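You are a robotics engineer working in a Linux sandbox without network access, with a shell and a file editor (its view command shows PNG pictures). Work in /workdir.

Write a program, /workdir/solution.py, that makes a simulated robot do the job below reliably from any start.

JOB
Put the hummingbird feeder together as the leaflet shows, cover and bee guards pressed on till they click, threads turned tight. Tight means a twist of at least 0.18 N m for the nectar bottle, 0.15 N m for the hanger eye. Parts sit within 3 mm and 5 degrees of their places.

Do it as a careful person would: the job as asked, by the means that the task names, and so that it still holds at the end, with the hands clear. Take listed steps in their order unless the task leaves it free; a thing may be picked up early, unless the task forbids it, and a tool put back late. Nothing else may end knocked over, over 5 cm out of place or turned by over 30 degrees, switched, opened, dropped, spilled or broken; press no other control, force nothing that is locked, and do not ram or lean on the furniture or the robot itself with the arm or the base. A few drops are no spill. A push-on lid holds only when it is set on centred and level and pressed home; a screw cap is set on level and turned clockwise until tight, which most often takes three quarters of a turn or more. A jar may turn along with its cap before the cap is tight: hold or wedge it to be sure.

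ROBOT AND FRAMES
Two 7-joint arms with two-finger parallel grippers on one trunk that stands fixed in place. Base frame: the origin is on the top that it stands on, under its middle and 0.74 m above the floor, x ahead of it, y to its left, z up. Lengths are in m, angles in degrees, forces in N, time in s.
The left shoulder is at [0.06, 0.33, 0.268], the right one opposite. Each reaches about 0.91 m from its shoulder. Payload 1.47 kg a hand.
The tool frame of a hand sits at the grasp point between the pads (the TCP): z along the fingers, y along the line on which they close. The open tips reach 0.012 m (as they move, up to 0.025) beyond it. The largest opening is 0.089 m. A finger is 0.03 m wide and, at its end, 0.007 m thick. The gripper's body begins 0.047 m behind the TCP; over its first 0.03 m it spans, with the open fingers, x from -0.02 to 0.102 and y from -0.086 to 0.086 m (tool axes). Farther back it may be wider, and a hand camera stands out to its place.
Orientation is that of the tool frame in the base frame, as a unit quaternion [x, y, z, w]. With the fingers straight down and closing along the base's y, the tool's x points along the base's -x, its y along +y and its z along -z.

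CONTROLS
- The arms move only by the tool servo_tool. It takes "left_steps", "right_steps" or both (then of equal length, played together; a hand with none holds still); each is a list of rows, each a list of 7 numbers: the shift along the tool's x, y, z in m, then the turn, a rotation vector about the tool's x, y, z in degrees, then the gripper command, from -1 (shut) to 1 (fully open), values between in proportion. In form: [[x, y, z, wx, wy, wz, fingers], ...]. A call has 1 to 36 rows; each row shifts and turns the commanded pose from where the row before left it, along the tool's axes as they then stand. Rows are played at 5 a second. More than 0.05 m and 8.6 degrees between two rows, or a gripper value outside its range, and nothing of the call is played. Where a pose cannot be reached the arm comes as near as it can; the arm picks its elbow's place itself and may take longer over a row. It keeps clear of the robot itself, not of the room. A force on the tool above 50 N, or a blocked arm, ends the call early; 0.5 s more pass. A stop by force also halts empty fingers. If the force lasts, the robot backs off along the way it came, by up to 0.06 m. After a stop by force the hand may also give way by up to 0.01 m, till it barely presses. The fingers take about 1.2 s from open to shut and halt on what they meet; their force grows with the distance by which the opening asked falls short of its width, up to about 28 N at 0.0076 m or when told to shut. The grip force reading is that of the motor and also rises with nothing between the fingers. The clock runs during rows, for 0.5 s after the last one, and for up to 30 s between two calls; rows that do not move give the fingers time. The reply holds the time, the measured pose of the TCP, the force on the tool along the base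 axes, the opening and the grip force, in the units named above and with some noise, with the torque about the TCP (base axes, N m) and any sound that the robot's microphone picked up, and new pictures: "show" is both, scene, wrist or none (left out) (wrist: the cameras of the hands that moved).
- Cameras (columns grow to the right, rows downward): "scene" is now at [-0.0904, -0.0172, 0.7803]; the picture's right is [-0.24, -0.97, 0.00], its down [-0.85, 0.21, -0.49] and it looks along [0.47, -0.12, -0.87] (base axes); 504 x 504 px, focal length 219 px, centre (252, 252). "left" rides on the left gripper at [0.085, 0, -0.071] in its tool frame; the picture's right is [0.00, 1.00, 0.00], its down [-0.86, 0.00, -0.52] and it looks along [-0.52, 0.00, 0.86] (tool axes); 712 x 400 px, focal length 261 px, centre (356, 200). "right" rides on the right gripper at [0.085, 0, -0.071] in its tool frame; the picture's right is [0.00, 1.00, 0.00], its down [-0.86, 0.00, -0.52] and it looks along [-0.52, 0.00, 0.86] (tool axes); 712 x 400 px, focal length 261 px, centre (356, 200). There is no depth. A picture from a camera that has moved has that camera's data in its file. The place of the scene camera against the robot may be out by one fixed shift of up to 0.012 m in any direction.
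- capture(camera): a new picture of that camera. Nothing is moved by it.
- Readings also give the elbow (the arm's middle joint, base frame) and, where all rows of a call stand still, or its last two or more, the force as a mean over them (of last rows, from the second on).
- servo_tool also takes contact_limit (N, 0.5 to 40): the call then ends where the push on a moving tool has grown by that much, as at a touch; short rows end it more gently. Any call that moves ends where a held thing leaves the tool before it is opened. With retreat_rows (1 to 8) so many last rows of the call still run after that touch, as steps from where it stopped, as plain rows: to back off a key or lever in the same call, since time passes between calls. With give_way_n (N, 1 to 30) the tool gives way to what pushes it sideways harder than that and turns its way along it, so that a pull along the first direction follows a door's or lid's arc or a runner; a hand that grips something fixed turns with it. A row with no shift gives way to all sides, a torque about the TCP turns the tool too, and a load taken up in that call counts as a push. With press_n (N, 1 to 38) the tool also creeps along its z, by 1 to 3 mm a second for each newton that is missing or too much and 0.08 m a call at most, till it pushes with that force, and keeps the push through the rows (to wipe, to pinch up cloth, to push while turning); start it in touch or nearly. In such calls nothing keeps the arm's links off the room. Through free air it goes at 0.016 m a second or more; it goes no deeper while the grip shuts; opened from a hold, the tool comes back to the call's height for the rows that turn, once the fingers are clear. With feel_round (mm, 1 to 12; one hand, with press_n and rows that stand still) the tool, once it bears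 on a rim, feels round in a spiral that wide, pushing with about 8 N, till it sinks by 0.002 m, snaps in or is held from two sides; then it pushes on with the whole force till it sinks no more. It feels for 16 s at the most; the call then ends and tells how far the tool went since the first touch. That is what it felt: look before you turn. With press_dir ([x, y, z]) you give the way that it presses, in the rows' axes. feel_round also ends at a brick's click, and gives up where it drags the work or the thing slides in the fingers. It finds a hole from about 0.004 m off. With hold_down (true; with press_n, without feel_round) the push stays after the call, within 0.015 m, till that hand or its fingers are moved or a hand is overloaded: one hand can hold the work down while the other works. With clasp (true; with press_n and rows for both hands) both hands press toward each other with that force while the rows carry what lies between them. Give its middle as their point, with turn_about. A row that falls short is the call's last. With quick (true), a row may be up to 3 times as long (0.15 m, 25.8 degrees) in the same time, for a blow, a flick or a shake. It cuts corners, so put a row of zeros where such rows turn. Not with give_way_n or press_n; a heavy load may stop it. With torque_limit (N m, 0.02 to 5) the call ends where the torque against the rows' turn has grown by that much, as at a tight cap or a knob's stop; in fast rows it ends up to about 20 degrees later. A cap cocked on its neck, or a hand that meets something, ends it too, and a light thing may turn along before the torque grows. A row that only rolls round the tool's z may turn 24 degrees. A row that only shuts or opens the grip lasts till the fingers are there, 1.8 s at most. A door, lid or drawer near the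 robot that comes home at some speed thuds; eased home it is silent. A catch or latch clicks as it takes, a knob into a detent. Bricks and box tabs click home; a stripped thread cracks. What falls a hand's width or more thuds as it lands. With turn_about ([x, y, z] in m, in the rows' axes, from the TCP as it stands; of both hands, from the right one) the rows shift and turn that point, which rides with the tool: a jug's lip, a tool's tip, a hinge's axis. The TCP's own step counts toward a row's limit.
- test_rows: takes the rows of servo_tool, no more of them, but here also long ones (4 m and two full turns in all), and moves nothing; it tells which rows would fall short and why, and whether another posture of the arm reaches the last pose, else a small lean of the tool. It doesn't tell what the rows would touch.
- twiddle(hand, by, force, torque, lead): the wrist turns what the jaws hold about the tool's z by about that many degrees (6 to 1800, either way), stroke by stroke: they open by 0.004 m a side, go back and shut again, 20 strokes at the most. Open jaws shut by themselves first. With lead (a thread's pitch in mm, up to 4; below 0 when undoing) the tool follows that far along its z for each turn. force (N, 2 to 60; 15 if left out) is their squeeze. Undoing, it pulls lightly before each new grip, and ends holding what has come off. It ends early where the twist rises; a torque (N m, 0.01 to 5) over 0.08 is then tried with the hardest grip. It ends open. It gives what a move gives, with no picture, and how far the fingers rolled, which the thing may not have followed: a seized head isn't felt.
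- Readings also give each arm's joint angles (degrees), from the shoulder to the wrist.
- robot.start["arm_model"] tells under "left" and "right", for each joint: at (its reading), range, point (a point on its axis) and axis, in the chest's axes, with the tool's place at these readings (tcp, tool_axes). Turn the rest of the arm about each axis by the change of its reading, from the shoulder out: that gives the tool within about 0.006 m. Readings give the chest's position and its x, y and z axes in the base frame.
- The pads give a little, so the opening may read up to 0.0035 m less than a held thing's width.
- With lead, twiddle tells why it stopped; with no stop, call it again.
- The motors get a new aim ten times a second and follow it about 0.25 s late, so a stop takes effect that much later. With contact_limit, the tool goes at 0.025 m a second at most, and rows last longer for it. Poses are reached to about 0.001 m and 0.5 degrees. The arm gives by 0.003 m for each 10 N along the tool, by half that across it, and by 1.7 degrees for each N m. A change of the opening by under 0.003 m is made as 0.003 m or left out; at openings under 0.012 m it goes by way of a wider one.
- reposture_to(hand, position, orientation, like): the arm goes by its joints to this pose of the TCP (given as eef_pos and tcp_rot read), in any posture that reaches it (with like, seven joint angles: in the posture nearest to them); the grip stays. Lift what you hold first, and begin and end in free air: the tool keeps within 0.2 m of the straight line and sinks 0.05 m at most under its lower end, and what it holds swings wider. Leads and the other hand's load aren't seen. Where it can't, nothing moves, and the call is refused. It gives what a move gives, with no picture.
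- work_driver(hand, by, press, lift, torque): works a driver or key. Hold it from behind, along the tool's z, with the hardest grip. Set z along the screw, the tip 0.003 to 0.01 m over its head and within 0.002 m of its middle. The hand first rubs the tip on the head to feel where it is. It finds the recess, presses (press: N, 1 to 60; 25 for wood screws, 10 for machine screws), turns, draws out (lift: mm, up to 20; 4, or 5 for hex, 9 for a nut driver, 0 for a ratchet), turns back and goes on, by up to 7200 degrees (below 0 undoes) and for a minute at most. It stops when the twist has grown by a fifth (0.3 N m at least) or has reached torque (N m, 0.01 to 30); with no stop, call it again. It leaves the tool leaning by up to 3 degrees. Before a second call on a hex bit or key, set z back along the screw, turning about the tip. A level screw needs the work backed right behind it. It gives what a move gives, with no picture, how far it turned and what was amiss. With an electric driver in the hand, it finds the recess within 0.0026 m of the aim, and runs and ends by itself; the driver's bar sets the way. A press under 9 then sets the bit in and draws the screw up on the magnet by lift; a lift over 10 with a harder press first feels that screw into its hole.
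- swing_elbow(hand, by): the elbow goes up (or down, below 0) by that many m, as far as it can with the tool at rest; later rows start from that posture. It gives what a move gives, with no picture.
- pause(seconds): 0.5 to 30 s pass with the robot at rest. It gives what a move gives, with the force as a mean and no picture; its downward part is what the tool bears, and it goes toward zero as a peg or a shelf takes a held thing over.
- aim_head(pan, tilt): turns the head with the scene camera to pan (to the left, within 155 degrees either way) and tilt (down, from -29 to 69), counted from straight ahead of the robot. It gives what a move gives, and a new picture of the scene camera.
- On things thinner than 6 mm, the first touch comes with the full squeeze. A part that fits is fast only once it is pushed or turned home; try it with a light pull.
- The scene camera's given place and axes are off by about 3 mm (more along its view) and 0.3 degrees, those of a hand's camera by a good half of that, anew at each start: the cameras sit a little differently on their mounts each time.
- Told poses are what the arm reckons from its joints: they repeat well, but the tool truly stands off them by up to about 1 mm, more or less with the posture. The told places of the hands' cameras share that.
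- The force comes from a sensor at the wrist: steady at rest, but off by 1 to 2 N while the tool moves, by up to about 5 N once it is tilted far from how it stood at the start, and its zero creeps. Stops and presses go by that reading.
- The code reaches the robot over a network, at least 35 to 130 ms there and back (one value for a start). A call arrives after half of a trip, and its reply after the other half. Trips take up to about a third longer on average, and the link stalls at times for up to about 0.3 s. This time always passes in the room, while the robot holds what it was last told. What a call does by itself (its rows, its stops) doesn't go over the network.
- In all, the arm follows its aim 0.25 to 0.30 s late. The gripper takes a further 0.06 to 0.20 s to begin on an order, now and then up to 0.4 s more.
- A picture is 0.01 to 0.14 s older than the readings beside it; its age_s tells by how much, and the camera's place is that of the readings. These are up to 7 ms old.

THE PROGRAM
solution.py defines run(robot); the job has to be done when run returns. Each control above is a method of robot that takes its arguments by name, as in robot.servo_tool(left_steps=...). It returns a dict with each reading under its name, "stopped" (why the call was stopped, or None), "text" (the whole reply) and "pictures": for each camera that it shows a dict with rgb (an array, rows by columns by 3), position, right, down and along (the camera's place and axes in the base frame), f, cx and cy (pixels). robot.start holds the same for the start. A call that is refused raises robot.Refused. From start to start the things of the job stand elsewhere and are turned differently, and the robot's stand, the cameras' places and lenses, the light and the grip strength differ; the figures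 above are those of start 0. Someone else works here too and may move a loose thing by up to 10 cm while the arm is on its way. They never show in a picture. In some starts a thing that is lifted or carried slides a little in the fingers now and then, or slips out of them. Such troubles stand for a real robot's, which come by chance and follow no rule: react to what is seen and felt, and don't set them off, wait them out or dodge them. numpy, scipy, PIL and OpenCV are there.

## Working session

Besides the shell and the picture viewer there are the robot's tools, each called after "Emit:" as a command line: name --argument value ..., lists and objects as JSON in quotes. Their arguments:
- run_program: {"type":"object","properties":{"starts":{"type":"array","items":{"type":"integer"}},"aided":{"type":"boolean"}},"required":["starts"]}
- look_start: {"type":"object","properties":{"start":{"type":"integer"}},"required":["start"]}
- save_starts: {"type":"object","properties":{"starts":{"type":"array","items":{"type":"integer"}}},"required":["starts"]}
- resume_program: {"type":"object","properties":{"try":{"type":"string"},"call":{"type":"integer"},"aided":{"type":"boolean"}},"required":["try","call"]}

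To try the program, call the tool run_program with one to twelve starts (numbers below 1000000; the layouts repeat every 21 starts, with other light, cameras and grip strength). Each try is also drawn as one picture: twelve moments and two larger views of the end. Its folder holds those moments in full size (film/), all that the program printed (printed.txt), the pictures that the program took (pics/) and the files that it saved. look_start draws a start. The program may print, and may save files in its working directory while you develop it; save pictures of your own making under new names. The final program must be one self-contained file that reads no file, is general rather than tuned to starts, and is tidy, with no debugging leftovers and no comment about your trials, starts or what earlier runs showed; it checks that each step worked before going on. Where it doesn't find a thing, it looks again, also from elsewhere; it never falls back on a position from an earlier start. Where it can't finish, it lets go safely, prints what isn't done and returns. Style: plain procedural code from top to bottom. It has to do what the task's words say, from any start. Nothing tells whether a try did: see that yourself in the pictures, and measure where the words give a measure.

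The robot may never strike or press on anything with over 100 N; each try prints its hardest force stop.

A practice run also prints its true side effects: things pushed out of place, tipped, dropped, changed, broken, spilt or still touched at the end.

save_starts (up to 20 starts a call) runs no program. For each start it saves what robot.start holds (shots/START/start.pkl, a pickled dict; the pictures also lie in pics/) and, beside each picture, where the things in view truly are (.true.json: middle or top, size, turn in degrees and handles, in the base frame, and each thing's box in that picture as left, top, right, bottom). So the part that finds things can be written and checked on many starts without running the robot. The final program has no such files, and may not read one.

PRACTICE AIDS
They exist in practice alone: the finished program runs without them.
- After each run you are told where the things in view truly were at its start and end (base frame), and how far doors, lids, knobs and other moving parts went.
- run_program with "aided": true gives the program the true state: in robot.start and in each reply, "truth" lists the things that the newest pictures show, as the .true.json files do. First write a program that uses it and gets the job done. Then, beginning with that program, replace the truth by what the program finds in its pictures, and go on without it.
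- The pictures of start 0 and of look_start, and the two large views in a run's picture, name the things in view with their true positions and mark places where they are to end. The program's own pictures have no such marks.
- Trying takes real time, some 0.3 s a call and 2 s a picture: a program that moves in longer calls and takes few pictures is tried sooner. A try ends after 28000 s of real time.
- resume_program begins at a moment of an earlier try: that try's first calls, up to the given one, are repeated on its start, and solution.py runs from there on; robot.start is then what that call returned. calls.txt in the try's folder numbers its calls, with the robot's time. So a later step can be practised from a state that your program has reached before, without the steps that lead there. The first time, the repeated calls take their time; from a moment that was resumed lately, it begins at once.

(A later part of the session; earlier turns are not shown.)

```bash
cd /workdir; cat src/55_grips.py src/50_space.py
```

```text
# ---------------------------------------------------------------- how each part is gripped and where it goes

# Opening to approach with, width when held, height of the fingertips and of the middle of the grip, all in mm.
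GRIPS = {'basin': (18, 5.7, 12, 24), 'ring': (16, 7.3, 2.5, 5), 'cover': (56, 48.7, 25, 31),
         'flower': (39, 28.8, 1.6, 5), 'guard': (27, 16, 3.5, 7), 'bottle': (74, 51.2, 102, 113),
         'moat': (68, 53.5, 4, 9), 'eye': (40, 4.8, 32, 42)}
LYING_GRIPS = {'bottle': (86, 52, 12, 26), 'eye': (44, 22, 4, 11), 'guard': (34, 16, 2.5, 8)}
ALONG_LYING = {'bottle': (0.085, 0.11, 0.06), 'eye': (0.0225, 0.025), 'guard': (0.008,)}
BANKS = {'bottle': (0, -12, 12, -22, 22), 'eye': (0, -12, 12), 'guard': (0,)}
ERECTING_LEANS = {'bottle': (45, 30, 57, -33, 15), 'eye': (57, 66, -33), 'guard': (76, 68)}
PAD_HALF = 15.5 * MM
GUARD_DROP = 8 * MM  # leaning fingers meet the table before a guard between them does

# Height above the table of a part's underside where it first meets the feeder, and where it ends.
ENTRY = {'ring': 0.034, 'cover': 0.034, 'flower': 0.0555, 'guard': 0.0555, 'bottle': 0.0585, 'moat': 0.189, 'eye': 0.189}
SEAT = {'ring': 0.008, 'cover': 0.0225, 'flower': 0.038, 'guard': 0.046, 'bottle': 0.038, 'moat': 0.173, 'eye': 0.177}
TIGHT = {'bottle': 0.18, 'eye': 0.15}


def grip_numbers(kind, T):
    return np.array((GRIPS if stance(T) else LYING_GRIPS)[kind]) * MM


def grip_pose(kind, T, point, yaw, lean, bank):
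    """The tool pose at which the pads close on a part at a point of the table, with their lowest corner off it.

    The tool leans about the line on which it closes, and banks about the axis of a part that lies on its side."""
    _, width, tips, middle = grip_numbers(kind, T)
    if bank:
        tips = max(tips, middle - (middle - 0.002 - (width / 2 + 0.007) * abs(np.sin(bank))) / np.cos(bank))
    R, side, pivot = tool_axes(yaw, lean), np.sign(lean), np.r_[point[:2], middle]
    ahead = min((middle - tips) / np.tan(2 * abs(lean) + 1e-9), PAD_HALF * np.cos(lean))
    corner = (tips - middle) * UP - side * ahead * heading(yaw)
    banked = pose(pivot, Rotation.from_rotvec(bank * heading(yaw)).as_matrix())
    return banked @ pose(corner - R @ [-side * PAD_HALF, 0, tip_reach(width)], R)


def grip_options(kind, T, leans):
    """Tool poses at which a part can be gripped, each with a cost."""
    own, ways = yaw_of(T[:3, 0]), []
    if not stance(T):
        for (rank, along), flip, bank in product(enumerate(ALONG_LYING[kind]), (0, np.pi), BANKS[kind]):
            ways.append((carried(T, along * UP), yaw_of(T[:3, 2]) + flip, bank * DEG, 0.3 * rank + abs(bank) / 25))
    elif kind in ('ring', 'basin'):
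        for k, off, side in product(range(5), (0, -14, 14), (-90, 90)):
            angle = own + FIFTH * (k + 0.5) + off * DEG
            point = T[:3, 3] + (0.089 if kind == 'ring' else 0.0583) * heading(angle)
            ways.append((point, angle + side * DEG, 0, abs(off) / 70))
    elif kind in ('cover', 'flower'):
        for k, side in product(range(5), (-90, 90)):
            point = T[:3, 3] - (kind == 'cover') * 0.8 * MM * heading(own + k * FIFTH)
            ways.append((point, own + k * FIFTH + side * DEG, 0, 0))
    else:
        ways = [(T[:3, 3], own + turn * DEG, 0, 0) for turn in range(0, 360, 180 if kind == 'eye' else 18)]
    if kind in ('flower', 'guard') and stance(T) > 0:
        ways += [(point + off * heading(yaw), yaw, 0, 0.7) for point, yaw, _, _ in ways for off in (-0.007, 0.007)]
    best = 0 if stance(T) > 0 else ERECTING_LEANS[kind][0]
    return [SimpleNamespace(tool=grip_pose(kind, T, point, yaw, lean * DEG, bank), lean=lean,
                            cost=cost + abs(lean - best) / 50)
            for point, yaw, bank, cost in ways for lean in leans]


def look_pose(axes, target, distance, floor=0.09, slant=0.38):
    """The tool pose that shows a target well above the fingers in the hand's picture."""
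    T = pose(target - axes @ (CAMERA_MOUNT[:3, 3] + distance * np.array([-np.sin(slant), 0, np.cos(slant)])), axes)
    return shifted(T, max(floor - T[2, 3], 0) * UP)


def raised(T, height):
    return shifted(T, max(height - T[2, 3], 0) * UP)


def pick_stops(kind, T, grip):
    """Where the tool looks at a part, where it stands over it, and where it grips it."""
    size = RADIUS[kind] if stance(T) else HEIGHT[kind] / 2
    top = middle_of(kind, T) + abs(stance(T)) * HEIGHT[kind] / 2 * UP
    over = shifted(grip, max(top[2] + 0.055 - grip[2, 3], 0.04) * UP)
    return [look_pose(grip[:3, :3], top, 0.15 + size, over[2, 3] + 0.025), over, grip]


def lift_pose(kind, T, grip):
    return shifted(grip, (0.11 if kind in ('ring', 'basin') else 0.075) * UP)


def plan_pick(hand, thing, grip, start=None):
    stops = pick_stops(thing.kind, thing.pose, grip)
    shape = hand_shape(grip_numbers(thing.kind, thing.pose)[0])
    if start is not None:
        stops = [tool(hand)] + stops
    return plan_visit(hand, stops + [lift_pose(thing.kind, thing.pose, grip)], shape, [thing], start)


def load_for(hand, thing, grip):
    """A part as it will sit in the hand, once the closing fingers have brought it to their middle."""
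    T = np.linalg.inv(grip) @ thing.pose
    if thing.kind == 'flower':
        T[1, 3] = -1.1 * MM * np.sign(np.cos(5 * np.arctan2(T[1, 1], T[1, 0])))
    else:
        T[1, 3] = np.sign(T[1, 3]) * {'ring': 0.087, 'basin': 0.0575}.get(thing.kind, 0)
    opened, width = grip_numbers(thing.kind, thing.pose)[:2]
    return SimpleNamespace(hand=hand, kind=thing.kind, pose=T, width=width, opened=opened)


def seat_options(kind, feeder, port):
    """Poses in which a part may end on the feeder, each with a cost."""
    if kind in ('flower', 'guard'):
        place = feeder @ upright(PORT_CIRCLE * heading(port * FIFTH) + SEAT[kind] * UP, port * FIFTH)
        turns = np.arange(0, 360, 72 if kind == 'flower' else 12)
    else:
        place = feeder @ pose(SEAT[kind] * UP)
        turns = np.arange(0, 360, 72 if kind == 'cover' else 24)
    return [place @ upright([0, 0, 0], turn * DEG) for turn in turns]


def feeder_look(load, feeder, seat):
    """The tool pose that shows the place of a held part without the part hiding it."""
    axes = (seat @ np.linalg.inv(load.pose))[:3, :3]
    target = np.r_[feeder.pose[:2, 3], ENTRY[load.kind]]
    aside = {'ring': (0.04, -0.08 * np.sign(load.pose[1, 3]), 0.13), 'cover': (0.035, 0.14, 0.13),
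             'bottle': (0.035, 0.09, 0.16)}.get(load.kind)
    if aside is None:
        return [look_pose(axes, target, 0.165 if load.kind == 'eye' else 0.155, slant=0.38 if target[2] > 0.1 else 0.26)]
    return [pose(target - axes @ (np.array(aside) * [1, side, 1]), axes) for side in (1, -1)[:1 + (load.kind != 'ring')]]


def mounting_plans(load, feeder, port, gone=()):
    """The visits to the feeder that put a held part in its place, once some things are gone from the table."""
    for seat in seat_options(load.kind, feeder.pose, port):
        end = seat @ np.linalg.inv(load.pose)
        outward = (end - feeder.pose)[:3, 3] * [1, 1, 0] / PORT_CIRCLE
        if load.kind in ('flower', 'guard') and (abs(end[:3, 1] @ outward) > 0.37 or np.linalg.norm(outward) < 0.95):
            continue
        for look in feeder_look(load, feeder, seat):
            stops = [look, shifted(end, (ENTRY[load.kind] - SEAT[load.kind] + 0.03) * UP), end]
            if load.kind in TIGHT:
                stops += [end @ upright([0, 0, 0], turn * DEG) for turn in (110, 215)]
            plan = plan_visit(load.hand, stops, hand_shape(load.opened, load), [feeder, *gone])
            if plan:
                plan.seat, plan.port = seat, port
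                yield plan


def failures(plan):
    """How often no way was found to about the posture that a plan begins with."""
    return sum(hand == plan.hand and np.abs(q - plan.postures[0]).max() < 0.5 for hand, q in S.dead_ends)


def preference(plan):
    """A plan's cost with the way to it; chance has a share that grows with each setback, so that others get tried."""
    way = np.abs(plan.postures[0] - joints(plan.hand)).max()
    chance = 0.4 * S.setbacks * S.random.random()
    return plan.cost + 0.1 * way + 0.3 * (plan.hand != S.last_hand) + 2 * failures(plan) + chance


def serving_costs(kind, feeder, ports, gone, enough=0.5):
    """For each hand that can put this kind of part on the feeder, what that costs; a low enough cost ends the search."""
    part = SimpleNamespace(kind=kind, pose=np.eye(4))
    grips = [option.tool for option in grip_options(kind, part.pose, [0])[:2 if kind == 'ring' else 1]]
    costs = {}
    for hand, port, grip in product(HANDS, ports, grips):
        plans = mounting_plans(load_for(hand, part, grip), feeder, port, gone)
        while costs.get(hand, 9) > enough and (plan := next(plans, None)):
            costs[hand] = min(plan.cost, costs.get(hand, 9))
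    return costs


def pick_plans(thing, hands, leans):
    """The ways to pick a thing up; hands gives each hand's extra cost."""
    for hand, option in product(hands, grip_options(thing.kind, thing.pose, leans)):
        plan = plan_pick(hand, thing, option.tool)
        if plan:
            plan.cost += option.cost + hands[hand]
            plan.load, plan.lean = load_for(hand, thing, option.tool), option.lean
            yield plan


def footprint(kind, erect):
    """The radius that a part takes up on the table."""
    return RADIUS['ring'] if kind == 'basin' else max(RADIUS[kind], 0.03) if erect else HEIGHT[kind] / 2


def room_round(points, skip):
    """How far points of the table are from the things on it."""
    x, y, radius, _ = posts(skip).T
    return (np.hypot(points[:, :1] - x, points[:, 1:2] - y) - radius).min(axis=1)


def free_spots(size, hands, skip):
    """Clear places on the table, well within reach of one of the hands and not far from the feeder, best first."""
    grid, faces, feet = S.cells, leaflet_faces(S.leaflet), FIXED_SPHERES[FIXED_SPHERES[:, 2] < 0.3, :3]
    room = np.min([room_round(grid, skip), flat_distance(grid[:, None], grid[~S.seen]).min(axis=1, initial=9),
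                   (grid @ faces[:, :3].T + faces[:, 3]).max(axis=1) - 0.04, inside_table(grid) - 0.02,
                   flat_distance(grid[:, None], feet).min(axis=1) - 0.1], axis=0)
    reach = np.min([np.abs(flat_distance(grid, SHOULDER[hand]) - 0.47) for hand in hands], axis=0)
    cost = (10 * np.maximum(reach - 0.1, 0) + 15 * np.maximum(size + 0.07 - room, 0) + flat_distance(grid, S.site)
            + 5 * np.maximum(0.2 - inside_table(grid), 0))
    spots = []
    for k in np.argsort(cost):
        if room[k] > size + 0.012 and len(spots) < 14 and all(flat_distance(grid[k], p) > 0.06 for p in spots):
            spots.append(grid[k])
    return spots


def plan_setting_down(load, takers, skip, erect):
    """A visit that sets a held part on a free place near the feeder's, where one of the takers can grip it well."""
    kind, tool_uppermost = load.kind, upright([0, 0, 0], -np.pi / 2 - yaw_of(load.pose[2]))
    for spot in free_spots(footprint(kind, erect), takers, skip):
        plans = []
        for yaw in np.arange(0, 360, 24) * DEG:
            place = upright(spot, yaw) if erect else lying(kind, spot, yaw) @ tool_uppermost
            end = shifted(place @ np.linalg.inv(load.pose), (kind == 'guard') * GUARD_DROP * UP)
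            stops = [shifted(end, 0.085 * UP), end, shifted(end, 0.12 * UP)]
            plan = plan_visit(load.hand, stops, hand_shape(load.opened, load), skip)
            if plan and not failures(plan):
                plan.place = place
                plans.append(plan)
        for plan in sorted(plans, key=preference)[:3]:
            if suits(SimpleNamespace(kind=kind, pose=plan.place), takers, skip):
                return plan
    return None


def suits(thing, takers, skip):
    """Whether work could go on with a thing if it stood there, in place of those to skip."""
    things = S.things
    S.things = [other for other in things if not any(other is old for old in skip)] + [thing]
    if thing.kind == 'basin':
        good = workable(thing)
    else:
        plans = pick_plans(thing, dict.fromkeys(takers, 0), [0] if stance(thing.pose) else ERECTING_LEANS[thing.kind])
        good = any(plan.cost < 1.3 and plan.load.pose[2, 2] < -0.2 for plan in plans)
    S.things = things
    return good


def workable(feeder):
    """Whether every step can be done with ease on a basin at this place."""
    for step, kind in enumerate(SEAT):
        gone = [thing for thing in S.things if thing.kind in list(SEAT)[:step + (kind != 'flower')]]
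        for port in range(5 if kind == 'flower' else 1):
            if min(serving_costs(kind, feeder, [port], gone, 1.5).values(), default=9) > 1.5:
                return False
    return True


def plan_moving(thing, takers):
    """A way to pick up a thing that has to be stood up or brought nearer before it can be mounted, or None."""
    leans = (0, 15, 30, 45, 58, 70, -18, -33) if stance(thing.pose) > 0 else {*ERECTING_LEANS[thing.kind], 66, 30, 15, 0}
    ways, tried = [], set()
    for plan in pick_plans(thing, {hand: 0.2 * (hand not in takers) for hand in HANDS}, leans):
        if plan.load.pose[2, 2] < -0.2:
            ways.append((preference(plan) + 3 * max(plan.load.pose[2, 2] + 0.7, 0), plan, True))
        if stance(thing.pose) < 1:
            ways.append((preference(plan) + 2 + S.shifts, plan, False))
    for _, plan, erect in sorted(ways, key=lambda way: way[0]):
        manner = plan.hand, erect, round(plan.load.pose[2, 2], 1), round(plan.load.pose[0, 2], 1)
        if manner not in tried:
            tried.add(manner)
            if plan_setting_down(plan.load, takers, [thing], erect):
                plan.erect = erect
                return plan
    return None


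# ---------------------------------------------------------------- free space and paths

SILL_HEIGHT = 0.37
TRAVEL_FLOOR = 0.06
JOINT_WEIGHT = np.array([1.3, 1.3, 1, 1, 0.5, 0.5, 0.4])


def hand_shape(width, load=None):
    """The spheres that ride on a tool: gripper, fingers at an opening, and a part that is held."""
    spheres = [HAND_SPHERES, finger_spheres(width)]
    if load is not None:
        points = carried(load.pose, np.vstack(SOLIDS[load.kind])[::4])
        spheres.append(np.column_stack([points, np.full(len(points), 1e-4)]))
    return np.vstack(spheres)


def load_of(hand):
    return S.held if S.held is not None and S.held.hand == hand else None


def shape_now(hand):
    return hand_shape(opening(hand), load_of(hand))


def posts(skip=()):
    """The things on the table as upright cylinders (x, y, radius, top)."""
    found = [np.array([9., 9, 0, 0])]
    for thing in S.things:
        kind, T = thing.kind, thing.pose
        if any(thing is other for other in skip):
            continue
        if not stance(T):
            found += [np.r_[carried(T, z * UP)[:2], RADIUS[kind], 2 * LYING_HEIGHT[kind]]
                      for z in np.linspace(0.1, 0.9, 5) * HEIGHT[kind]]
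            continue
        for piece, place in [(kind, np.eye(4))] + (S.mounted if kind == 'basin' else []):
            x, y, z = (T @ place)[:3, 3]
            found.append(np.array([x, y, RADIUS[piece], z + HEIGHT[piece]]))
    return np.array(found)


def sphere_gaps(centres, radii, spheres):
    """The least gap between each set of spheres (n, m) and some other spheres."""
    a, b = centres.astype(np.float32), spheres[:, :3].astype(np.float32)
    squared = (a ** 2).sum(axis=-1)[..., None] - 2 * a @ b.T + (b ** 2).sum(axis=-1)
    return ((np.sqrt(np.maximum(squared, 0)) - spheres[:, 3].astype(np.float32)).min(axis=-1) - radii).min(axis=-1)


def wall_gaps(points):
    """How far points are from the walls that may stand by the table's ends, and from the window behind the leaflet."""
    inside = S.table[:, 2] - points[..., :2] @ S.table[:, :2].T
    back = 1 + 2 * np.argmin(S.table[1::2, 2] - S.table[1::2, :2] @ S.leaflet[:2, 3])
    off_sill = np.maximum(np.abs(points[..., 2] - SILL_HEIGHT) - 0.03, 0)
    sill = np.hypot(np.maximum(inside[..., back] - 0.005, 0), off_sill)
    return np.minimum(sill, (inside + np.roll([0.02, 0.05, 0.35, 0.05], back)).min(axis=-1))


def gaps_of(hand, q, shape, skip=(), travelling=False, others=None):
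    """How much room each posture (row) leaves to each sort of obstacle (column), beyond the safety margins."""
    centres, radii, link = arm_spheres(hand, q, shape)
    moving, outer, on_tool, margin = link > 0, link > 3, link == 7, 0.015 if travelling else 0.0
    faces = leaflet_faces(S.leaflet)
    leaflet = (centres[:, moving] @ faces[:, :3].T + faces[:, 3]).max(axis=-1) - radii[moving] - 0.015
    above = centres[..., 2] - radii
    floor = above - TRAVEL_FLOOR if travelling else np.where(radii > 0.01, above - 0.004, 20 * (above + 0.0015))
    x, y, radius, top = posts(skip).T
    beside = np.hypot(centres[:, outer, :1] - x, centres[:, outer, 1:2] - y) - radius
    things = np.hypot(np.maximum(beside, 0), np.maximum(centres[:, outer, 2:] - top, 0)).min(axis=-1) - radii[outer]
    own_base = flat_distance(FIXED_SPHERES[:, :2], SHOULDER[hand][:2]) < 0.1
    upper_arm = np.linalg.norm(centres[:, on_tool, None] - centres[:, None, link < 3], axis=-1) - radii[link < 3]
    gaps = [(wall_gaps(centres[:, moving]) - radii[moving]).min(axis=1), leaflet.min(axis=1), floor.min(axis=1),
            things.min(axis=1) - margin, (upper_arm.min(axis=-1) - radii[on_tool]).min(axis=1) - 0.01,
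            sphere_gaps(centres[:, moving], radii[moving], FIXED_SPHERES[~own_base]) - 0.005 - 1.3 * margin,
            sphere_gaps(centres[:, outer], radii[outer], FIXED_SPHERES[own_base]) - max(margin, 0.005)]
    return np.column_stack(gaps + ([] if others is None else [sphere_gaps(centres, radii, others) - 0.03]))


def clearance(hand, q, shape, skip=(), travelling=False):
    """The least room that each posture leaves; below zero it must not be taken."""
    return gaps_of(hand, q, shape, skip, travelling).min(axis=1)


def strain(q):
    """How awkward postures are: near a joint's stop, stretched out, or twisted out of the upright plane."""
    room = np.minimum(q - JOINT_MIN, JOINT_MAX - q).min(axis=-1)
    return (np.where((room < 6 * DEG) | (q[..., 3] < 34 * DEG), np.inf, 0) + 3 * np.maximum(0.35 - room, 0)
            + 2 * np.maximum(1.0 - q[..., 3], 0) + 3 * np.maximum(0.35 - np.abs(q[..., 5]), 0)
            + (0.3 * np.sin(q[..., [2, 4]]) ** 2 + 0.2 * np.abs(q[..., [2, 4]])).sum(axis=-1))


def poses_between(A, B, step, turn):
    """Evenly spaced poses after A up to B."""
    rotation = Rotation.from_matrix(A[:3, :3].T @ B[:3, :3]).as_rotvec()
    n = int(max(np.linalg.norm(B[:3, 3] - A[:3, 3]) / step, np.linalg.norm(rotation) / turn) - 1e-6) + 1
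    return [pose(A[:3, 3] + (B[:3, 3] - A[:3, 3]) * k / n, A[:3, :3] @ Rotation.from_rotvec(rotation * k / n).as_matrix())
            for k in range(1, n + 1)]


def track(hand, q, stops):
    """The postures (n, steps, 7) that postures q at the first stop pass through as the tool visits the others."""
    passed = [q]
    for A, B in zip(stops, stops[1:]):
        for T in poses_between(A, B, 0.06, 31 * DEG):
            passed.append(steered(hand, passed[-1], T))
    return np.stack(passed, axis=1)


def plan_visit(hand, stops, shape, skip=(), start=None):
    """The best way through a list of tool poses: its cost and its postures, or None."""
    if np.linalg.norm(np.array(stops)[:, :3, 3] - SHOULDER[hand], axis=1).max() > 0.93:
        return None
    if start is None:
        family = postures_for(hand, stops[0])
        family = family[np.argsort(strain(family))][:(strain(family) < 4).sum()]
        elbows = np.round(link_frames(hand, family)[0][:, 3] / 0.06) if len(family) else np.zeros((0, 3))
        arrivals = family[np.sort(np.unique(elbows, axis=0, return_index=True)[1])[:6]]
    else:
        arrivals = start[None]
    if not len(arrivals):
        return None
    ways = track(hand, arrivals, stops)
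    costs = strain(ways[:, start is not None:]).max(axis=1)
    for k in np.argsort(costs)[:np.isfinite(costs).sum()]:
        room = gaps_of(hand, ways[k], shape, skip)
        if start is not None:
            room = room[1:] - np.minimum(room[0], 0)
        if room.min() >= 0:
            tightness = np.interp(min(room.min(), room[:, 5].min() - 0.012), [-0.012, 0, 0.008, 0.027], [2.2, 1.6, 0.6, 0])
            return SimpleNamespace(hand=hand, stops=stops, postures=ways[k], cost=costs[k] + tightness)
    return None


def upright_postures(hand):
    """Postures all round the shoulder with the arm in an upright plane and the fingers down."""
    found = []
    for reach in (0.2, 0.28, 0.37, 0.48, 0.6):
        for z in (0.12, 0.18, 0.26, 0.36, 0.47):
            family = postures_for(hand, pose(SHOULDER[hand] * [1, 1, 0] + [reach, 0, z], tool_axes(0)))
            family = family[(np.abs(family[:, [0, 2, 4, 6]]).max(axis=1) < 0.02) & np.isfinite(strain(family))]
            found += [q + np.eye(7)[0] * swing * DEG for q in family[:1] for swing in range(-168, 169, 14)]
    return np.array(found)


def with_rolls(postures, rolls):
    return np.vstack([np.column_stack([postures[:, :6], np.full(len(postures), roll)]) for roll in rolls])


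def joint_line(a, b, step=0.04):
    return np.linspace(a, b, 2 + int(np.abs((b - a) * JOINT_WEIGHT).max() / step))


def along_path(path, step):
    return np.vstack([path[0]] + [joint_line(a, b, step)[1:] for a, b in zip(path, path[1:])])


def way_tester(hand, ends, headroom=None):
    """A function that tells how far the even motion between two postures is free, and whether all of it is.

    The wrist has to stay off the first joint's axis. With a headroom, the tool has to stay over the table and may
    rise only by so much above the higher end. Near the two ends of a journey the way may be as tight as it is there."""
    shape, others = shape_now(hand), standing_spheres(OTHER[hand], joints(OTHER[hand]))

    def gaps(q):
        wrist, place = link_frames(hand, q)[0][:, [5, 7]].transpose(1, 0, 2)
        room = [gaps_of(hand, q, shape, travelling=True, others=others), flat_distance(wrist, SHOULDER[hand]) - 0.11]
        return np.column_stack(room + ([inside_table(place) - 0.02, top + headroom - place[:, 2]] if headroom else []))

    def free_part(a, b):
        line = joint_line(a, b)
        for k in range(0, len(line), 20):
            q = line[k:k + 20]
            nearness = np.clip(2 - np.abs((q[:, None] - ends) * JOINT_WEIGHT).max(axis=-1) / 0.4, 0, 1)
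            blocked = (gaps(q) < (nearness[..., None] * tightness).min(axis=1) - 0.002).any(axis=1)
            if blocked.any():
                return line[:k + blocked.argmax()], False
        return line, True

    top = link_frames(hand, ends)[0][:, 7, 2].max()
    tightness = np.minimum(gaps(ends), 0)
    return free_part


def random_posture(hand, near):
    if S.random.random() < 0.5:
        q = near + S.random.normal(0, S.random.choice([0.15, 0.5, 1]), 7) / JOINT_WEIGHT
    else:
        q = np.r_[S.random.choice(S.upright[hand])[:6] + S.random.normal(0, 0.15, 6), near[6]]
    return np.clip(q, np.maximum(JOINT_MIN + 7 * DEG, [-9, -55 * DEG, -9, 35 * DEG, -9, -9, -9]), JOINT_MAX - 7 * DEG)


def grow_path(hand, ends, free_part, rounds):
    """Grows trees of free motions from both ends until they meet; gives the path through them, or None."""
    trees = [[[q]] for q in ends]

    def grow(tree, aim):
        branch = tree[np.linalg.norm((np.array([path[-1] for path in tree]) - aim) * JOINT_WEIGHT, axis=1).argmin()]
        line, whole = free_part(branch[-1], aim)
        tree += [branch + [q] for q in line[:0 if whole else 2:-7][::-1]]
        return whole

    for _ in range(rounds):
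        small, large = sorted(trees, key=len)
        size = len(small)
        grow(small, random_posture(hand, small[S.random.integers(size)][-1]))
        if len(small) > size and grow(large, small[-1][-1]):
            return np.array(trees[0][-1] + trees[1][-1][-2::-1])
    return None


def straightened(path, free_part):
    """A path with its corners cut and with no joint moving more than it has to."""
    for _ in range(4):
        dense, k = along_path(path[::-1], 0.35), 0
        path = [dense[0]]
        while k < len(dense) - 1:
            k = next(j for j in range(len(dense) - 1, k, -1) if j == k + 1 or free_part(dense[k], dense[j])[1])
            path.append(dense[k])
        path = np.array(path)
        gone = np.r_[0, np.linalg.norm(np.diff(path, axis=0), axis=1).cumsum()]
        for joint in range(7):
            even = path.copy()
            even[:, joint] = np.interp(gone, gone[[0, -1]], path[[0, -1], joint])
            if all(free_part(a, b)[1] for a, b in zip(even, even[1:])):
                path = even
    return path


def find_path(hand, goal):
    """Postures from the present one to a goal between which the joints may move evenly, or None.

    With a part in the hand the path keeps low and over the table where it can."""
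    ends = np.array([joints(hand), goal])
    for headroom in (0.1, 0.25, None) if load_of(hand) else (None, None):
        free_part = way_tester(hand, ends, headroom)
        if free_part(*ends)[1]:
            return ends
        path = grow_path(hand, ends, free_part, 400 * (1 + min(len(S.dead_ends), 3)))
        if path is not None:
            return straightened(path, free_part)
    return None


def hops(hand, a, b):
    """An even joint motion cut into pieces along which the tool neither sags, swings wide nor tips its load far."""
    places, axes = (frames[:, 7] for frames in link_frames(hand, np.linspace(a, b, 13)))
    run = places[-1] - places[0]
    along = np.clip((places - places[0]) @ run / (run @ run + 1e-9), 0, 1)
    swing = np.linalg.norm(places - places[0] - along[:, None] * run, axis=1).max()
    sag = places[[0, -1], 2].min() - places[:, 2].min()
    tips = load_of(hand) is not None and (axes[:, 2] @ axes[0, 2]).min() < np.cos(35 * DEG)
    if swing < 0.12 and sag < 0.02 and not tips and np.abs(b - a).max() < 170 * DEG:
        return [b]
    return hops(hand, a, (a + b) / 2) + hops(hand, (a + b) / 2, b)
```

```bash
cd /workdir; cat src/60_move.py src/40_find.py
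```

```text
# ---------------------------------------------------------------- moving and looking

def command(name, **arguments):
    S.reading = getattr(S.robot, name)(**arguments)
    S.clicks += 'snap' in S.reading['text'] or 'click' in S.reading['text']
    return S.reading['stopped']


def check_hold(hand):
    """Raises a setback if the part in a hand is gone, or is caught somewhere else in the fingers."""
    load = load_of(hand)
    if load is not None and opening(hand) < load.width - 0.0027:
        load.width, place = 0, tool(hand)[:3, 3]
        set_fingers(hand, 0)
        load.width = opening(hand)
        if load.width < 0.002:
            S.held, S.falls[load.kind] = None, place
        raise Setback(f'the {load.kind} slipped')


def move(hand, goal=None, width=None, step=0.04, turn=8 * DEG, rest=0, **options):
    """Takes the tool straight to a pose and rests for some rows; gives the reason if it was stopped."""
    if width is not None:
        S.fingers[hand] = float(np.clip(2 * width / WIDE_OPEN - 1, -1, 1))
    way = [S.aim[hand]] + ([] if goal is None else poses_between(S.aim[hand], goal, step, turn))
    steps = [np.linalg.inv(A) @ B for A, B in zip(way, way[1:])] + [np.eye(4)] * rest
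    rows = [np.r_[D[:3, 3], Rotation.from_matrix(D[:3, :3]).as_rotvec() / DEG, S.fingers[hand]].round(7).tolist()
            for D in steps]
    stopped = None
    while rows and not stopped:
        stopped, rows = command('servo_tool', **{hand + '_steps': rows[:36]}, **options), rows[36:]
    astray = stopped or 'press_n' in options or np.linalg.norm((tool(hand) - way[-1])[:3, 3]) > 0.004
    S.aim[hand] = tool(hand) if astray else way[-1]
    check_hold(hand)
    return stopped


def go(hand, goal, **options):
    """A move through free air."""
    stopped = move(hand, goal, **options)
    if stopped or np.linalg.norm((tool(hand) - goal)[:3, 3]) > 0.004:
        raise Blocked(f'the {hand} arm did not get through')


def set_fingers(hand, width):
    move(hand, width=width, rest=1)


def press(hand, force, rows):
    return move(hand, rest=rows, press_n=force)


def is_at(hand, T, distance, angle):
    D = np.linalg.inv(tool(hand)) @ T
    return np.linalg.norm(D[:3, 3]) < distance and Rotation.from_matrix(D[:3, :3]).magnitude() < angle


def hop_to(hand, q, halvings=2):
    """Takes an arm to a posture by its joints, in shorter hops or by rows if it must; gives whether it is there."""
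    T = tool_at(hand, q)
    try:
        stopped = command('reposture_to', hand=hand, position=T[:3, 3].tolist(), like=(q / DEG).tolist(),
                          orientation=Rotation.from_matrix(T[:3, :3]).as_quat().tolist())
        S.aim[hand] = tool(hand) if stopped else T
        check_hold(hand)
        if stopped:
            raise Blocked(f'the {hand} arm was stopped on its way')
    except S.robot.Refused:
        S.log('REFUSED', joints(hand) / DEG, q / DEG)  # dev
        if halvings:
            return all(hop_to(hand, goal, halvings - 1) for goal in ((joints(hand) + q) / 2, q))
        go(hand, T, step=0.02, turn=5 * DEG)
    return np.abs(link_frames(hand, joints(hand))[0] - link_frames(hand, q)[0]).max() < 0.04


def follow(hand, path):
    """Gives whether the arm kept to the path up to its end."""
    legs = [(a, b) for a, b in zip(path, path[1:]) if np.abs(b - a).max() > 0.5 * DEG]
    return all(hop_to(hand, q) for a, b in legs for q in hops(hand, a, b))


def reach_posture(hand, q):
    """Takes an arm to a posture by a free way, seeking a new one if it strays; gives whether it got there."""
    for _ in range(3):
        path = find_path(hand, q)
        if path is None or follow(hand, path):
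            return path is not None
        S.log('STRAYED', hand, joints(hand) / DEG)  # dev
    return False


def swept_spheres(hand, postures):
    centres, radii, _ = arm_spheres(hand, postures, hand_shape(WIDE_OPEN, load_of(hand)))
    swept = np.column_stack([centres.reshape(-1, 3), np.tile(radii, len(centres))])
    return swept[np.unique(np.round(swept / 0.025), axis=0, return_index=True)[1]]


def make_room(hand, postures):
    """Takes the other arm clear of these postures and, if it can, of the way to them; gives whether there is room."""
    other, now = OTHER[hand], joints(OTHER[hand])
    needed, wished = swept_spheres(hand, postures), swept_spheres(hand, joint_line(joints(hand), postures[0], 0.1))

    def gaps(q):
        centres, radii, link = arm_spheres(other, q, shape_now(other))
        return np.array([sphere_gaps(centres[:, link > 0], radii[link > 0], swept)[0] for swept in (needed, wished)])

    if gaps(now).min() > 0.035:
        return True
    parks = with_rolls(S.upright[other], [np.clip(now[6], -2.4, 2.4), 0])
    reach = link_frames(other, parks)[0][:, 7] - SHOULDER[other] * [1, 1, 0]
    parks = parks[(reach[:, 2] > 0.25) & (flat_distance(reach, 0) < 0.5)]
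    free = gaps_of(other, parks, shape_now(other), travelling=True, others=standing_spheres(hand, joints(hand)))
    parks = np.vstack([now, parks[free.min(axis=1) > 0.005]])
    room = np.array([gaps(q) for q in parks])
    merit = (np.interp(room, [-0.03, 0.04, 0.12], [0, 1, 1.4]) @ [2, 1] - 0.25 * np.abs(parks - now)[:, 0]
             - 0.05 * np.abs(parks - now).sum(axis=1))
    return any(reach_posture(other, parks[k]) for k in [k for k in np.argsort(-merit) if room[k, 0] > 0.012][:4])


def travel(hand, postures):
    """Brings an arm to the first of some postures, with the other arm clear of them all."""
    S.goal = hand, postures[0]
    if not (make_room(hand, postures) and reach_posture(hand, postures[0])):
        raise Blocked(f'no free way for the {hand} arm')
    S.last_hand = hand


def rise_clear(hand, spare=0.0):
    """Lifts a hand straight up until it is high enough over the table and the things on it to travel."""
    for _ in range(6):
        _, _, floor, things = gaps_of(hand, joints(hand), shape_now(hand), travelling=True)[0, :4]
        if min(floor, things) > spare - 0.005 or tool(hand)[2, 3] > 0.36:
            return
        move(hand, shifted(S.aim[hand], 0.04 * UP), step=0.02)


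def hand_picture(hand):
    move(hand, rest=1)
    return S.robot.capture(camera=hand)['pictures'][hand]


def scene_picture(pan):
    command('aim_head', pan=float(pan), tilt=60)
    return S.reading['pictures']['scene']


def look(camera, pan=0):
    """Takes a picture with a hand's camera or, at a pan in degrees, with the head's, and notes what it shows."""
    picture = scene_picture(pan) if camera == 'scene' else hand_picture(camera)
    if camera in HANDS and opening(camera) > WIDE_OPEN - 0.4 * MM and len(S.mountings[camera]) < 12:
        calibrate(camera, read_view(camera, picture))
    view = read_view(camera, picture)
    notice(view)
    return view


def go_to_lookout(hand, roll):
    """Takes a hand high up near where it is, with its wrist rolled so; gives whether there was a straight way."""
    places = link_frames(hand, S.upright[hand])[0][:, 7]
    high = (places[:, 2] > 0.4) & (flat_distance(places, SHOULDER[hand]) < 0.4)
    nearest = np.argsort(np.linalg.norm(places[high] - tool(hand)[:3, 3], axis=1))[:6]
    others = standing_spheres(OTHER[hand], joints(OTHER[hand]))
    for q in with_rolls(S.upright[hand][high][nearest], [roll]):
        ends = np.array([joints(hand), q])
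        room = gaps_of(hand, q, shape_now(hand), travelling=True, others=others)
        if room.min() > 0 and way_tester(hand, ends)(*ends)[1]:
            try:
                follow(hand, ends)
            except Setback:
                rise_clear(hand)
            return True
    return False


def survey():
    """Finds the table, the leaflet and the parts in sight, from the head and from both hands held high."""
    taken = [(camera, S.robot.start, picture) for camera, picture in S.robot.start['pictures'].items()]

    def take(camera, pan=0):
        picture = scene_picture(pan) if camera == 'scene' else hand_picture(camera)
        taken.append((camera, S.reading, picture))

    def views(cameras):
        latest, found = S.reading, []
        for camera, reading, picture in taken:
            S.reading = reading
            found += [read_view(camera, picture)] if camera in cameras else []
        S.reading = latest
        return found

    for pan in (110, -110, 0):
        take('scene', pan)
    S.table = find_table(views(['scene']))
    for hand in HANDS:
        move(hand, raised(S.aim[hand], min(0.41, S.aim[hand][2, 3] + 0.17)), WIDE_OPEN)
        take(hand)
    take('scene')
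    S.leaflet = find_leaflet(views(CAMERAS))
    for hand in HANDS:
        for roll in np.copysign(DEG, joints(hand)[6]) * np.array([130, 20, -90]):
            if go_to_lookout(hand, roll):
                take(hand)
    take('scene')
    S.leaflet = None
    S.table = find_table(views(CAMERAS))
    S.leaflet = find_leaflet(views(CAMERAS))
    S.cells = level_grid(np.zeros(3), 1.2, 0.025).reshape(-1, 3)
    S.cells = S.cells[inside_table(S.cells) > 0.01]
    S.seen = np.zeros(len(S.cells), bool)
    for view in views(HANDS):
        calibrate(view.camera, view)
    for view in views(CAMERAS):
        notice(view)


def known(kind):
    return [thing for thing in S.things if thing.kind == kind]


def lookouts():
    """Free postures above the table, each with its hand and with the cells of the table that its camera would show."""
    found = []
    for hand in HANDS:
        postures = with_rolls(S.upright[hand], np.array([-140, -50, 50, 140]) * DEG)
        postures = postures[link_frames(hand, postures)[0][:, 7, 2] > 0.25]
        for q in postures[clearance(hand, postures, hand_shape(WIDE_OPEN), travelling=True) > 0.01]:
            camera = SimpleNamespace(pose=tool_at(hand, q) @ CAMERA_MOUNT, f=261, centre=np.array([356, 200]))
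            found.append((hand, q, in_plain_sight(camera, S.cells)))
    return [lookout for lookout in found if load_of(lookout[0]) is None]


def search(kind):
    """Looks over the table from more and more places until a part of this kind turns up."""
    wanted = np.where(S.seen, 1., 4.) * S.random.uniform(0.2, 1, len(S.seen))
    if kind in S.falls:
        wanted *= 1 + 30 * np.exp(-(flat_distance(S.cells, S.falls[kind]) / 0.15) ** 2)
    for pan in (0, 110, -110):
        wanted[look('scene', pan).cells] *= 0.3
        if known(kind):
            return
    places = lookouts()
    for _ in range(14):
        hand, q, cells = max(places, key=lambda p: p[2] @ wanted / (3 + np.abs(p[1] - joints(p[0])).max()))
        wanted[cells] *= 0.4
        try:
            set_fingers(hand, WIDE_OPEN)
            travel(hand, q[None])
        except Setback:
            continue
        for camera in (hand, 'scene'):
            wanted[look(camera).cells] *= 0.3
        if known(kind):
            return
    S.setbacks += 2
    raise Setback(f'the {kind} is nowhere to be seen')


def find(kind):
    """The likeliest thing of a kind on the table."""
    if not known(kind):
        search(kind)
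    return max(known(kind), key=lambda thing: thing.trust / (1 + 9 * thing.misses))


# ---------------------------------------------------------------- noticing the parts on the table

EXACT = 9999
OVERHANG = {'green': 0.02, 'yellow': 0.015, 'white': 0.03}


def loose_count(kind):
    """How many parts of this kind should be lying about."""
    used = sum(k == kind for k, _ in S.mounted) + (S.held is not None and S.held.kind == kind)
    return (5 if kind in ('flower', 'guard') else 1) - used


def solids_of(kind, colour=None):
    """A part's solids; the basin's include what has been put on it, or the pieces of one colour."""
    more = S.mounted if kind == 'basin' else []
    return SOLIDS[kind] + [carried(T, s) for k, T in more if colour in (None, COLOUR[k]) for s in SOLIDS[k]]


def coloured_area(view, kind, T, shape=None, corner=(0, 0)):
    area = silhouette(view, solids_of(kind, COLOUR[kind]), T, shape, corner)
    return area & ~silhouette(view, RING_HOLE, T, shape, corner) if kind == 'ring' else area


def grown(mask, pixels):
    return cv2.dilate(mask.astype(np.uint8), np.ones((2 * int(pixels) + 1,) * 2)) > 0


def cut_out(mask, corner, shape):
    """A window of a mask that may reach over its border."""
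    shift = np.array([[1., 0, -corner[0]], [0, 1, -corner[1]]])
    return cv2.warpAffine(mask.astype(np.uint8), shift, shape[::-1], flags=cv2.INTER_NEAREST) > 0


def mean_pixel(mask):
    return np.argwhere(mask).mean(axis=0)[::-1]


def slide_onto(view, kind, T, blob, seen, corner, rounds):
    """Slides a part over the table onto a blob; gives their overlap, the share of the part in sight, and its pose."""
    height, aim = middle_of(kind, T)[2], mean_pixel(blob) + corner
    for left in range(rounds, -1, -1):
        area = coloured_area(view, kind, T, blob.shape, corner)
        shown = area & seen
        if not blob.sum() / 4 < shown.sum() < 8 * blob.sum():
            return 0, 0, T
        if left:
            T = shifted(T, on_level(view, aim, height) - on_level(view, mean_pixel(shown) + corner, height))
    return (shown & blob).sum() / (shown | blob).sum(), shown.sum() / area.sum(), T


def has_socket(view, T):
    """Whether a red disc is dark or grey in the middle, as the cover is and the basin is not."""
    middle = sample(view.rgb[..., 0], project(view, carried(T, level_grid(0.028 * UP, 0.011, 0.002))))
    round_it = sample(view.rgb[..., 0], project(view, carried(T, circle(0.045, 0.015)[None])))
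    return np.percentile(middle, 20) < 0.7 * np.median(round_it)


def has_hole(view, T):
    """Whether a white patch stands out from the table and is dark in the middle, as a flower is."""
    def blue(points):
        return sample(view.rgb[..., 2], project(view, carried(T, points)))

    pixel = np.linalg.norm(T[:3, 3] - view.pose[:3, 3]) / view.f
    petals, round_it = (np.median(blue(circle(r, z)[None])) for r, z in ((0.01, 0.008), (0.018 + 1.5 * pixel, 0.004)))
    return blue(level_grid(0.008 * UP, 0.003, 0.001)).min() < 0.75 * petals and petals > 1.12 * round_it


def centred_on_ring(view, T):
    """The feeder's pose near T at which its ring lies best on the green in a picture, and the share of it that does."""
    offsets, green = level_grid(np.zeros(3), 0.075, 0.003).reshape(-1, 1, 3), colour_mask(view, 'green')
    on, off = (sample(green, project(view, T[:3, 3] + offsets + circle(r, 0.013, 48)), 0) for r in (0.0875, 0.1))
    shares = (on * (1 - off)).mean(axis=1)
    return shifted(T, offsets[shares.argmax(), 0]), shares.max()


def explain(view, kinds, blob, seen, corner):
    """The part that looks most like a blob, or None."""
    fits, pixel = [], mean_pixel(blob) + corner
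    for kind in kinds:
        T = upright(on_level(view, pixel, HEIGHT[kind] / 2) * [1, 1, 0])
        fit = slide_onto(view, kind, T, blob, seen, corner, 4)
        if kind in ('basin', 'cover') and 'cover' in kinds and has_socket(view, fit[2]) != (kind == 'cover'):
            continue
        if kind == 'basin' and S.mounted:
            T, share = centred_on_ring(view, fit[2])
            fit = fit[0], fit[1] * (share > 0.35), T
        if kind != 'flower' or has_hole(view, fit[2]):
            fits.append((fit, kind))
        if kind in ('bottle', 'eye'):
            middle, direction = on_level(view, pixel, LYING_HEIGHT[kind]), 0
            for turns in (np.arange(0, 360, 30), np.array([-10, 0, 10, 170, 180, 190]), np.arange(-6, 7, 3)):
                tries = [slide_onto(view, kind, lying(kind, middle, direction + turn * DEG), blob, seen, corner, 2)
                         for turn in turns]
                fit = max(tries, key=lambda tried: tried[0])
                middle, direction = middle_of(kind, fit[2]), yaw_of(fit[2][:3, 2])
            fits.append((fit, kind))
    if fits:
        (overlap, share, T), kind = max(fits, key=lambda fit: fit[0][0])
        distance = np.linalg.norm(T[:3, 3] - view.pose[:3, 3])
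        steep = view.pose[2, 3] > (0.42 if kind == 'flower' else 0.25) * distance
        alike = overlap > 0.3 and share > 0.35 if kind == 'ring' else overlap > 0.45 and share > 0.5
        if alike and steep and inside_table(middle_of(kind, T)) > -0.015:
            sharpness = view.f / distance
            return SimpleNamespace(kind=kind, pose=T, trust=overlap ** 2 * share ** 3 * sharpness, misses=0)


def flower_on_edge(view, pixel, area):
    """A white speck near where a flower has fallen is taken for that flower on its edge."""
    spot = on_level(view, pixel, 0.02)
    distance = np.linalg.norm(spot - view.pose[:3, 3])
    sized = 60 < area * (distance / view.f / MM) ** 2 < 600
    if sized and flat_distance(spot, S.falls['flower']) < 0.15 and in_plain_sight(view, spot):
        return SimpleNamespace(kind='flower', pose=lying('flower', spot, 0), trust=1 / distance, misses=0)


def parts_in(view, kinds, mask, seen):
    """The parts of these kinds that the blobs of a mask can be taken for."""
    kinds = [kind for kind in kinds if loose_count(kind) > 0]
    size = 2 * int(0.7 + (0.016 if 'ring' in kinds else 0.003) * view.f / (view.pose[2, 3] + 0.1)) + 1
    joined = cv2.morphologyEx(mask.astype(np.uint8), cv2.MORPH_CLOSE, np.ones((size, size)))
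    count, labels, boxes, middles = cv2.connectedComponentsWithStats(joined)
    found = []
    for label in range(1, count * bool(kinds)):
        x, y, width, height, area = boxes[label]
        distance = np.linalg.norm(on_level(view, middles[label], 0) - view.pose[:3, 3])
        if area < max(3, (0.5 * min(RADIUS[kind] for kind in kinds) * view.f / distance) ** 2):
            continue
        margin = max(width, height) + 3
        corner, shape = np.array([x, y]) - margin, (height + 2 * margin, width + 2 * margin)
        blob, in_sight = cut_out(labels == label, corner, shape), cut_out(seen, corner, shape)
        if 'ring' not in kinds:
            blob = ndimage.binary_fill_holes(blob)
        if (blob & in_sight).any():
            found.append(explain(view, kinds, blob & in_sight, in_sight, corner))
            if not found[-1] and 'flower' in kinds and 'flower' in S.falls:
                found.append(flower_on_edge(view, middles[label], area))
    return [thing for thing in found if thing]


def in_plain_sight(view, points):
    """Which points of the table a camera looks down on steeply enough, and from near enough."""
    to = points - view.pose[:3, 3]
    distance = np.linalg.norm(to, axis=-1)
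    inside = (np.abs(project(view, points) / view.centre - 1) < 0.93).all(axis=-1)
    return inside & (-to[..., 2] > 0.55 * distance) & (distance < view.f / 215)


def notice(view):
    """Brings the list of things up to date with a picture, and notes in it what it shows."""
    seen, view.sightings = ~view.hidden, []
    if S.held is not None:
        seen &= ~grown(silhouette(view, SOLIDS[S.held.kind], tool(S.held.hand) @ S.held.pose), view.f / 40)
    view.clear = seen.copy()
    view.cells = in_plain_sight(view, S.cells) & (sample(seen, project(view, S.cells)[None], 0)[0] > 0.9)
    S.seen |= view.cells
    for kinds in (('basin', 'cover', 'bottle'), ('ring',), ('moat',), ('guard', 'eye'), ('flower',)):
        colour = COLOUR[kinds[0]]
        mask = colour_mask(view, colour) & seen
        mask &= grown(view.tabletop, 0.2 * view.f) if colour == 'red' else view.inside > -OVERHANG[colour]
        for thing in [thing for thing in S.things if thing.kind in kinds]:
            area = coloured_area(view, thing.kind, thing.pose)
            whole = np.abs(project(view, thing.pose[:3, 3]) / view.centre - 1).max() < 0.9 and seen[area].all()
            if whole and area.sum() > 25 and not (mask & area).sum() > 0.04 * area.sum():
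                forget(thing)
        for new in parts_in(view, kinds, mask, seen):
            view.sightings.append(new)
            enter(new)
        for thing in S.things:
            if thing.kind in kinds and thing.kind != 'ring':
                seen &= ~grown(silhouette(view, solids_of(thing.kind), thing.pose), 1 + view.f / 150)


def forget(thing):
    S.things = [other for other in S.things if other is not thing]


def enter(new):
    """Adds a sighting to the list, unless the thing has been seen better and has not moved since."""
    def apart(old):
        return flat_distance(middle_of(old.kind, old.pose), middle_of(new.kind, new.pose))

    def overlaps(old):
        small, large = sorted([RADIUS[old.kind], RADIUS[new.kind]])
        return COLOUR[old.kind] == COLOUR[new.kind] and apart(old) < max(0.025, large + small / 2)

    same = [old for old in S.things if overlaps(old)]
    if all(new.trust > old.trust or (new.kind == old.kind and apart(old) > 0.01 + 3 / new.trust) for old in same):
        new.misses = max([old.misses for old in same], default=0)
        S.things = [old for old in S.things if not overlaps(old)] + [new]
```

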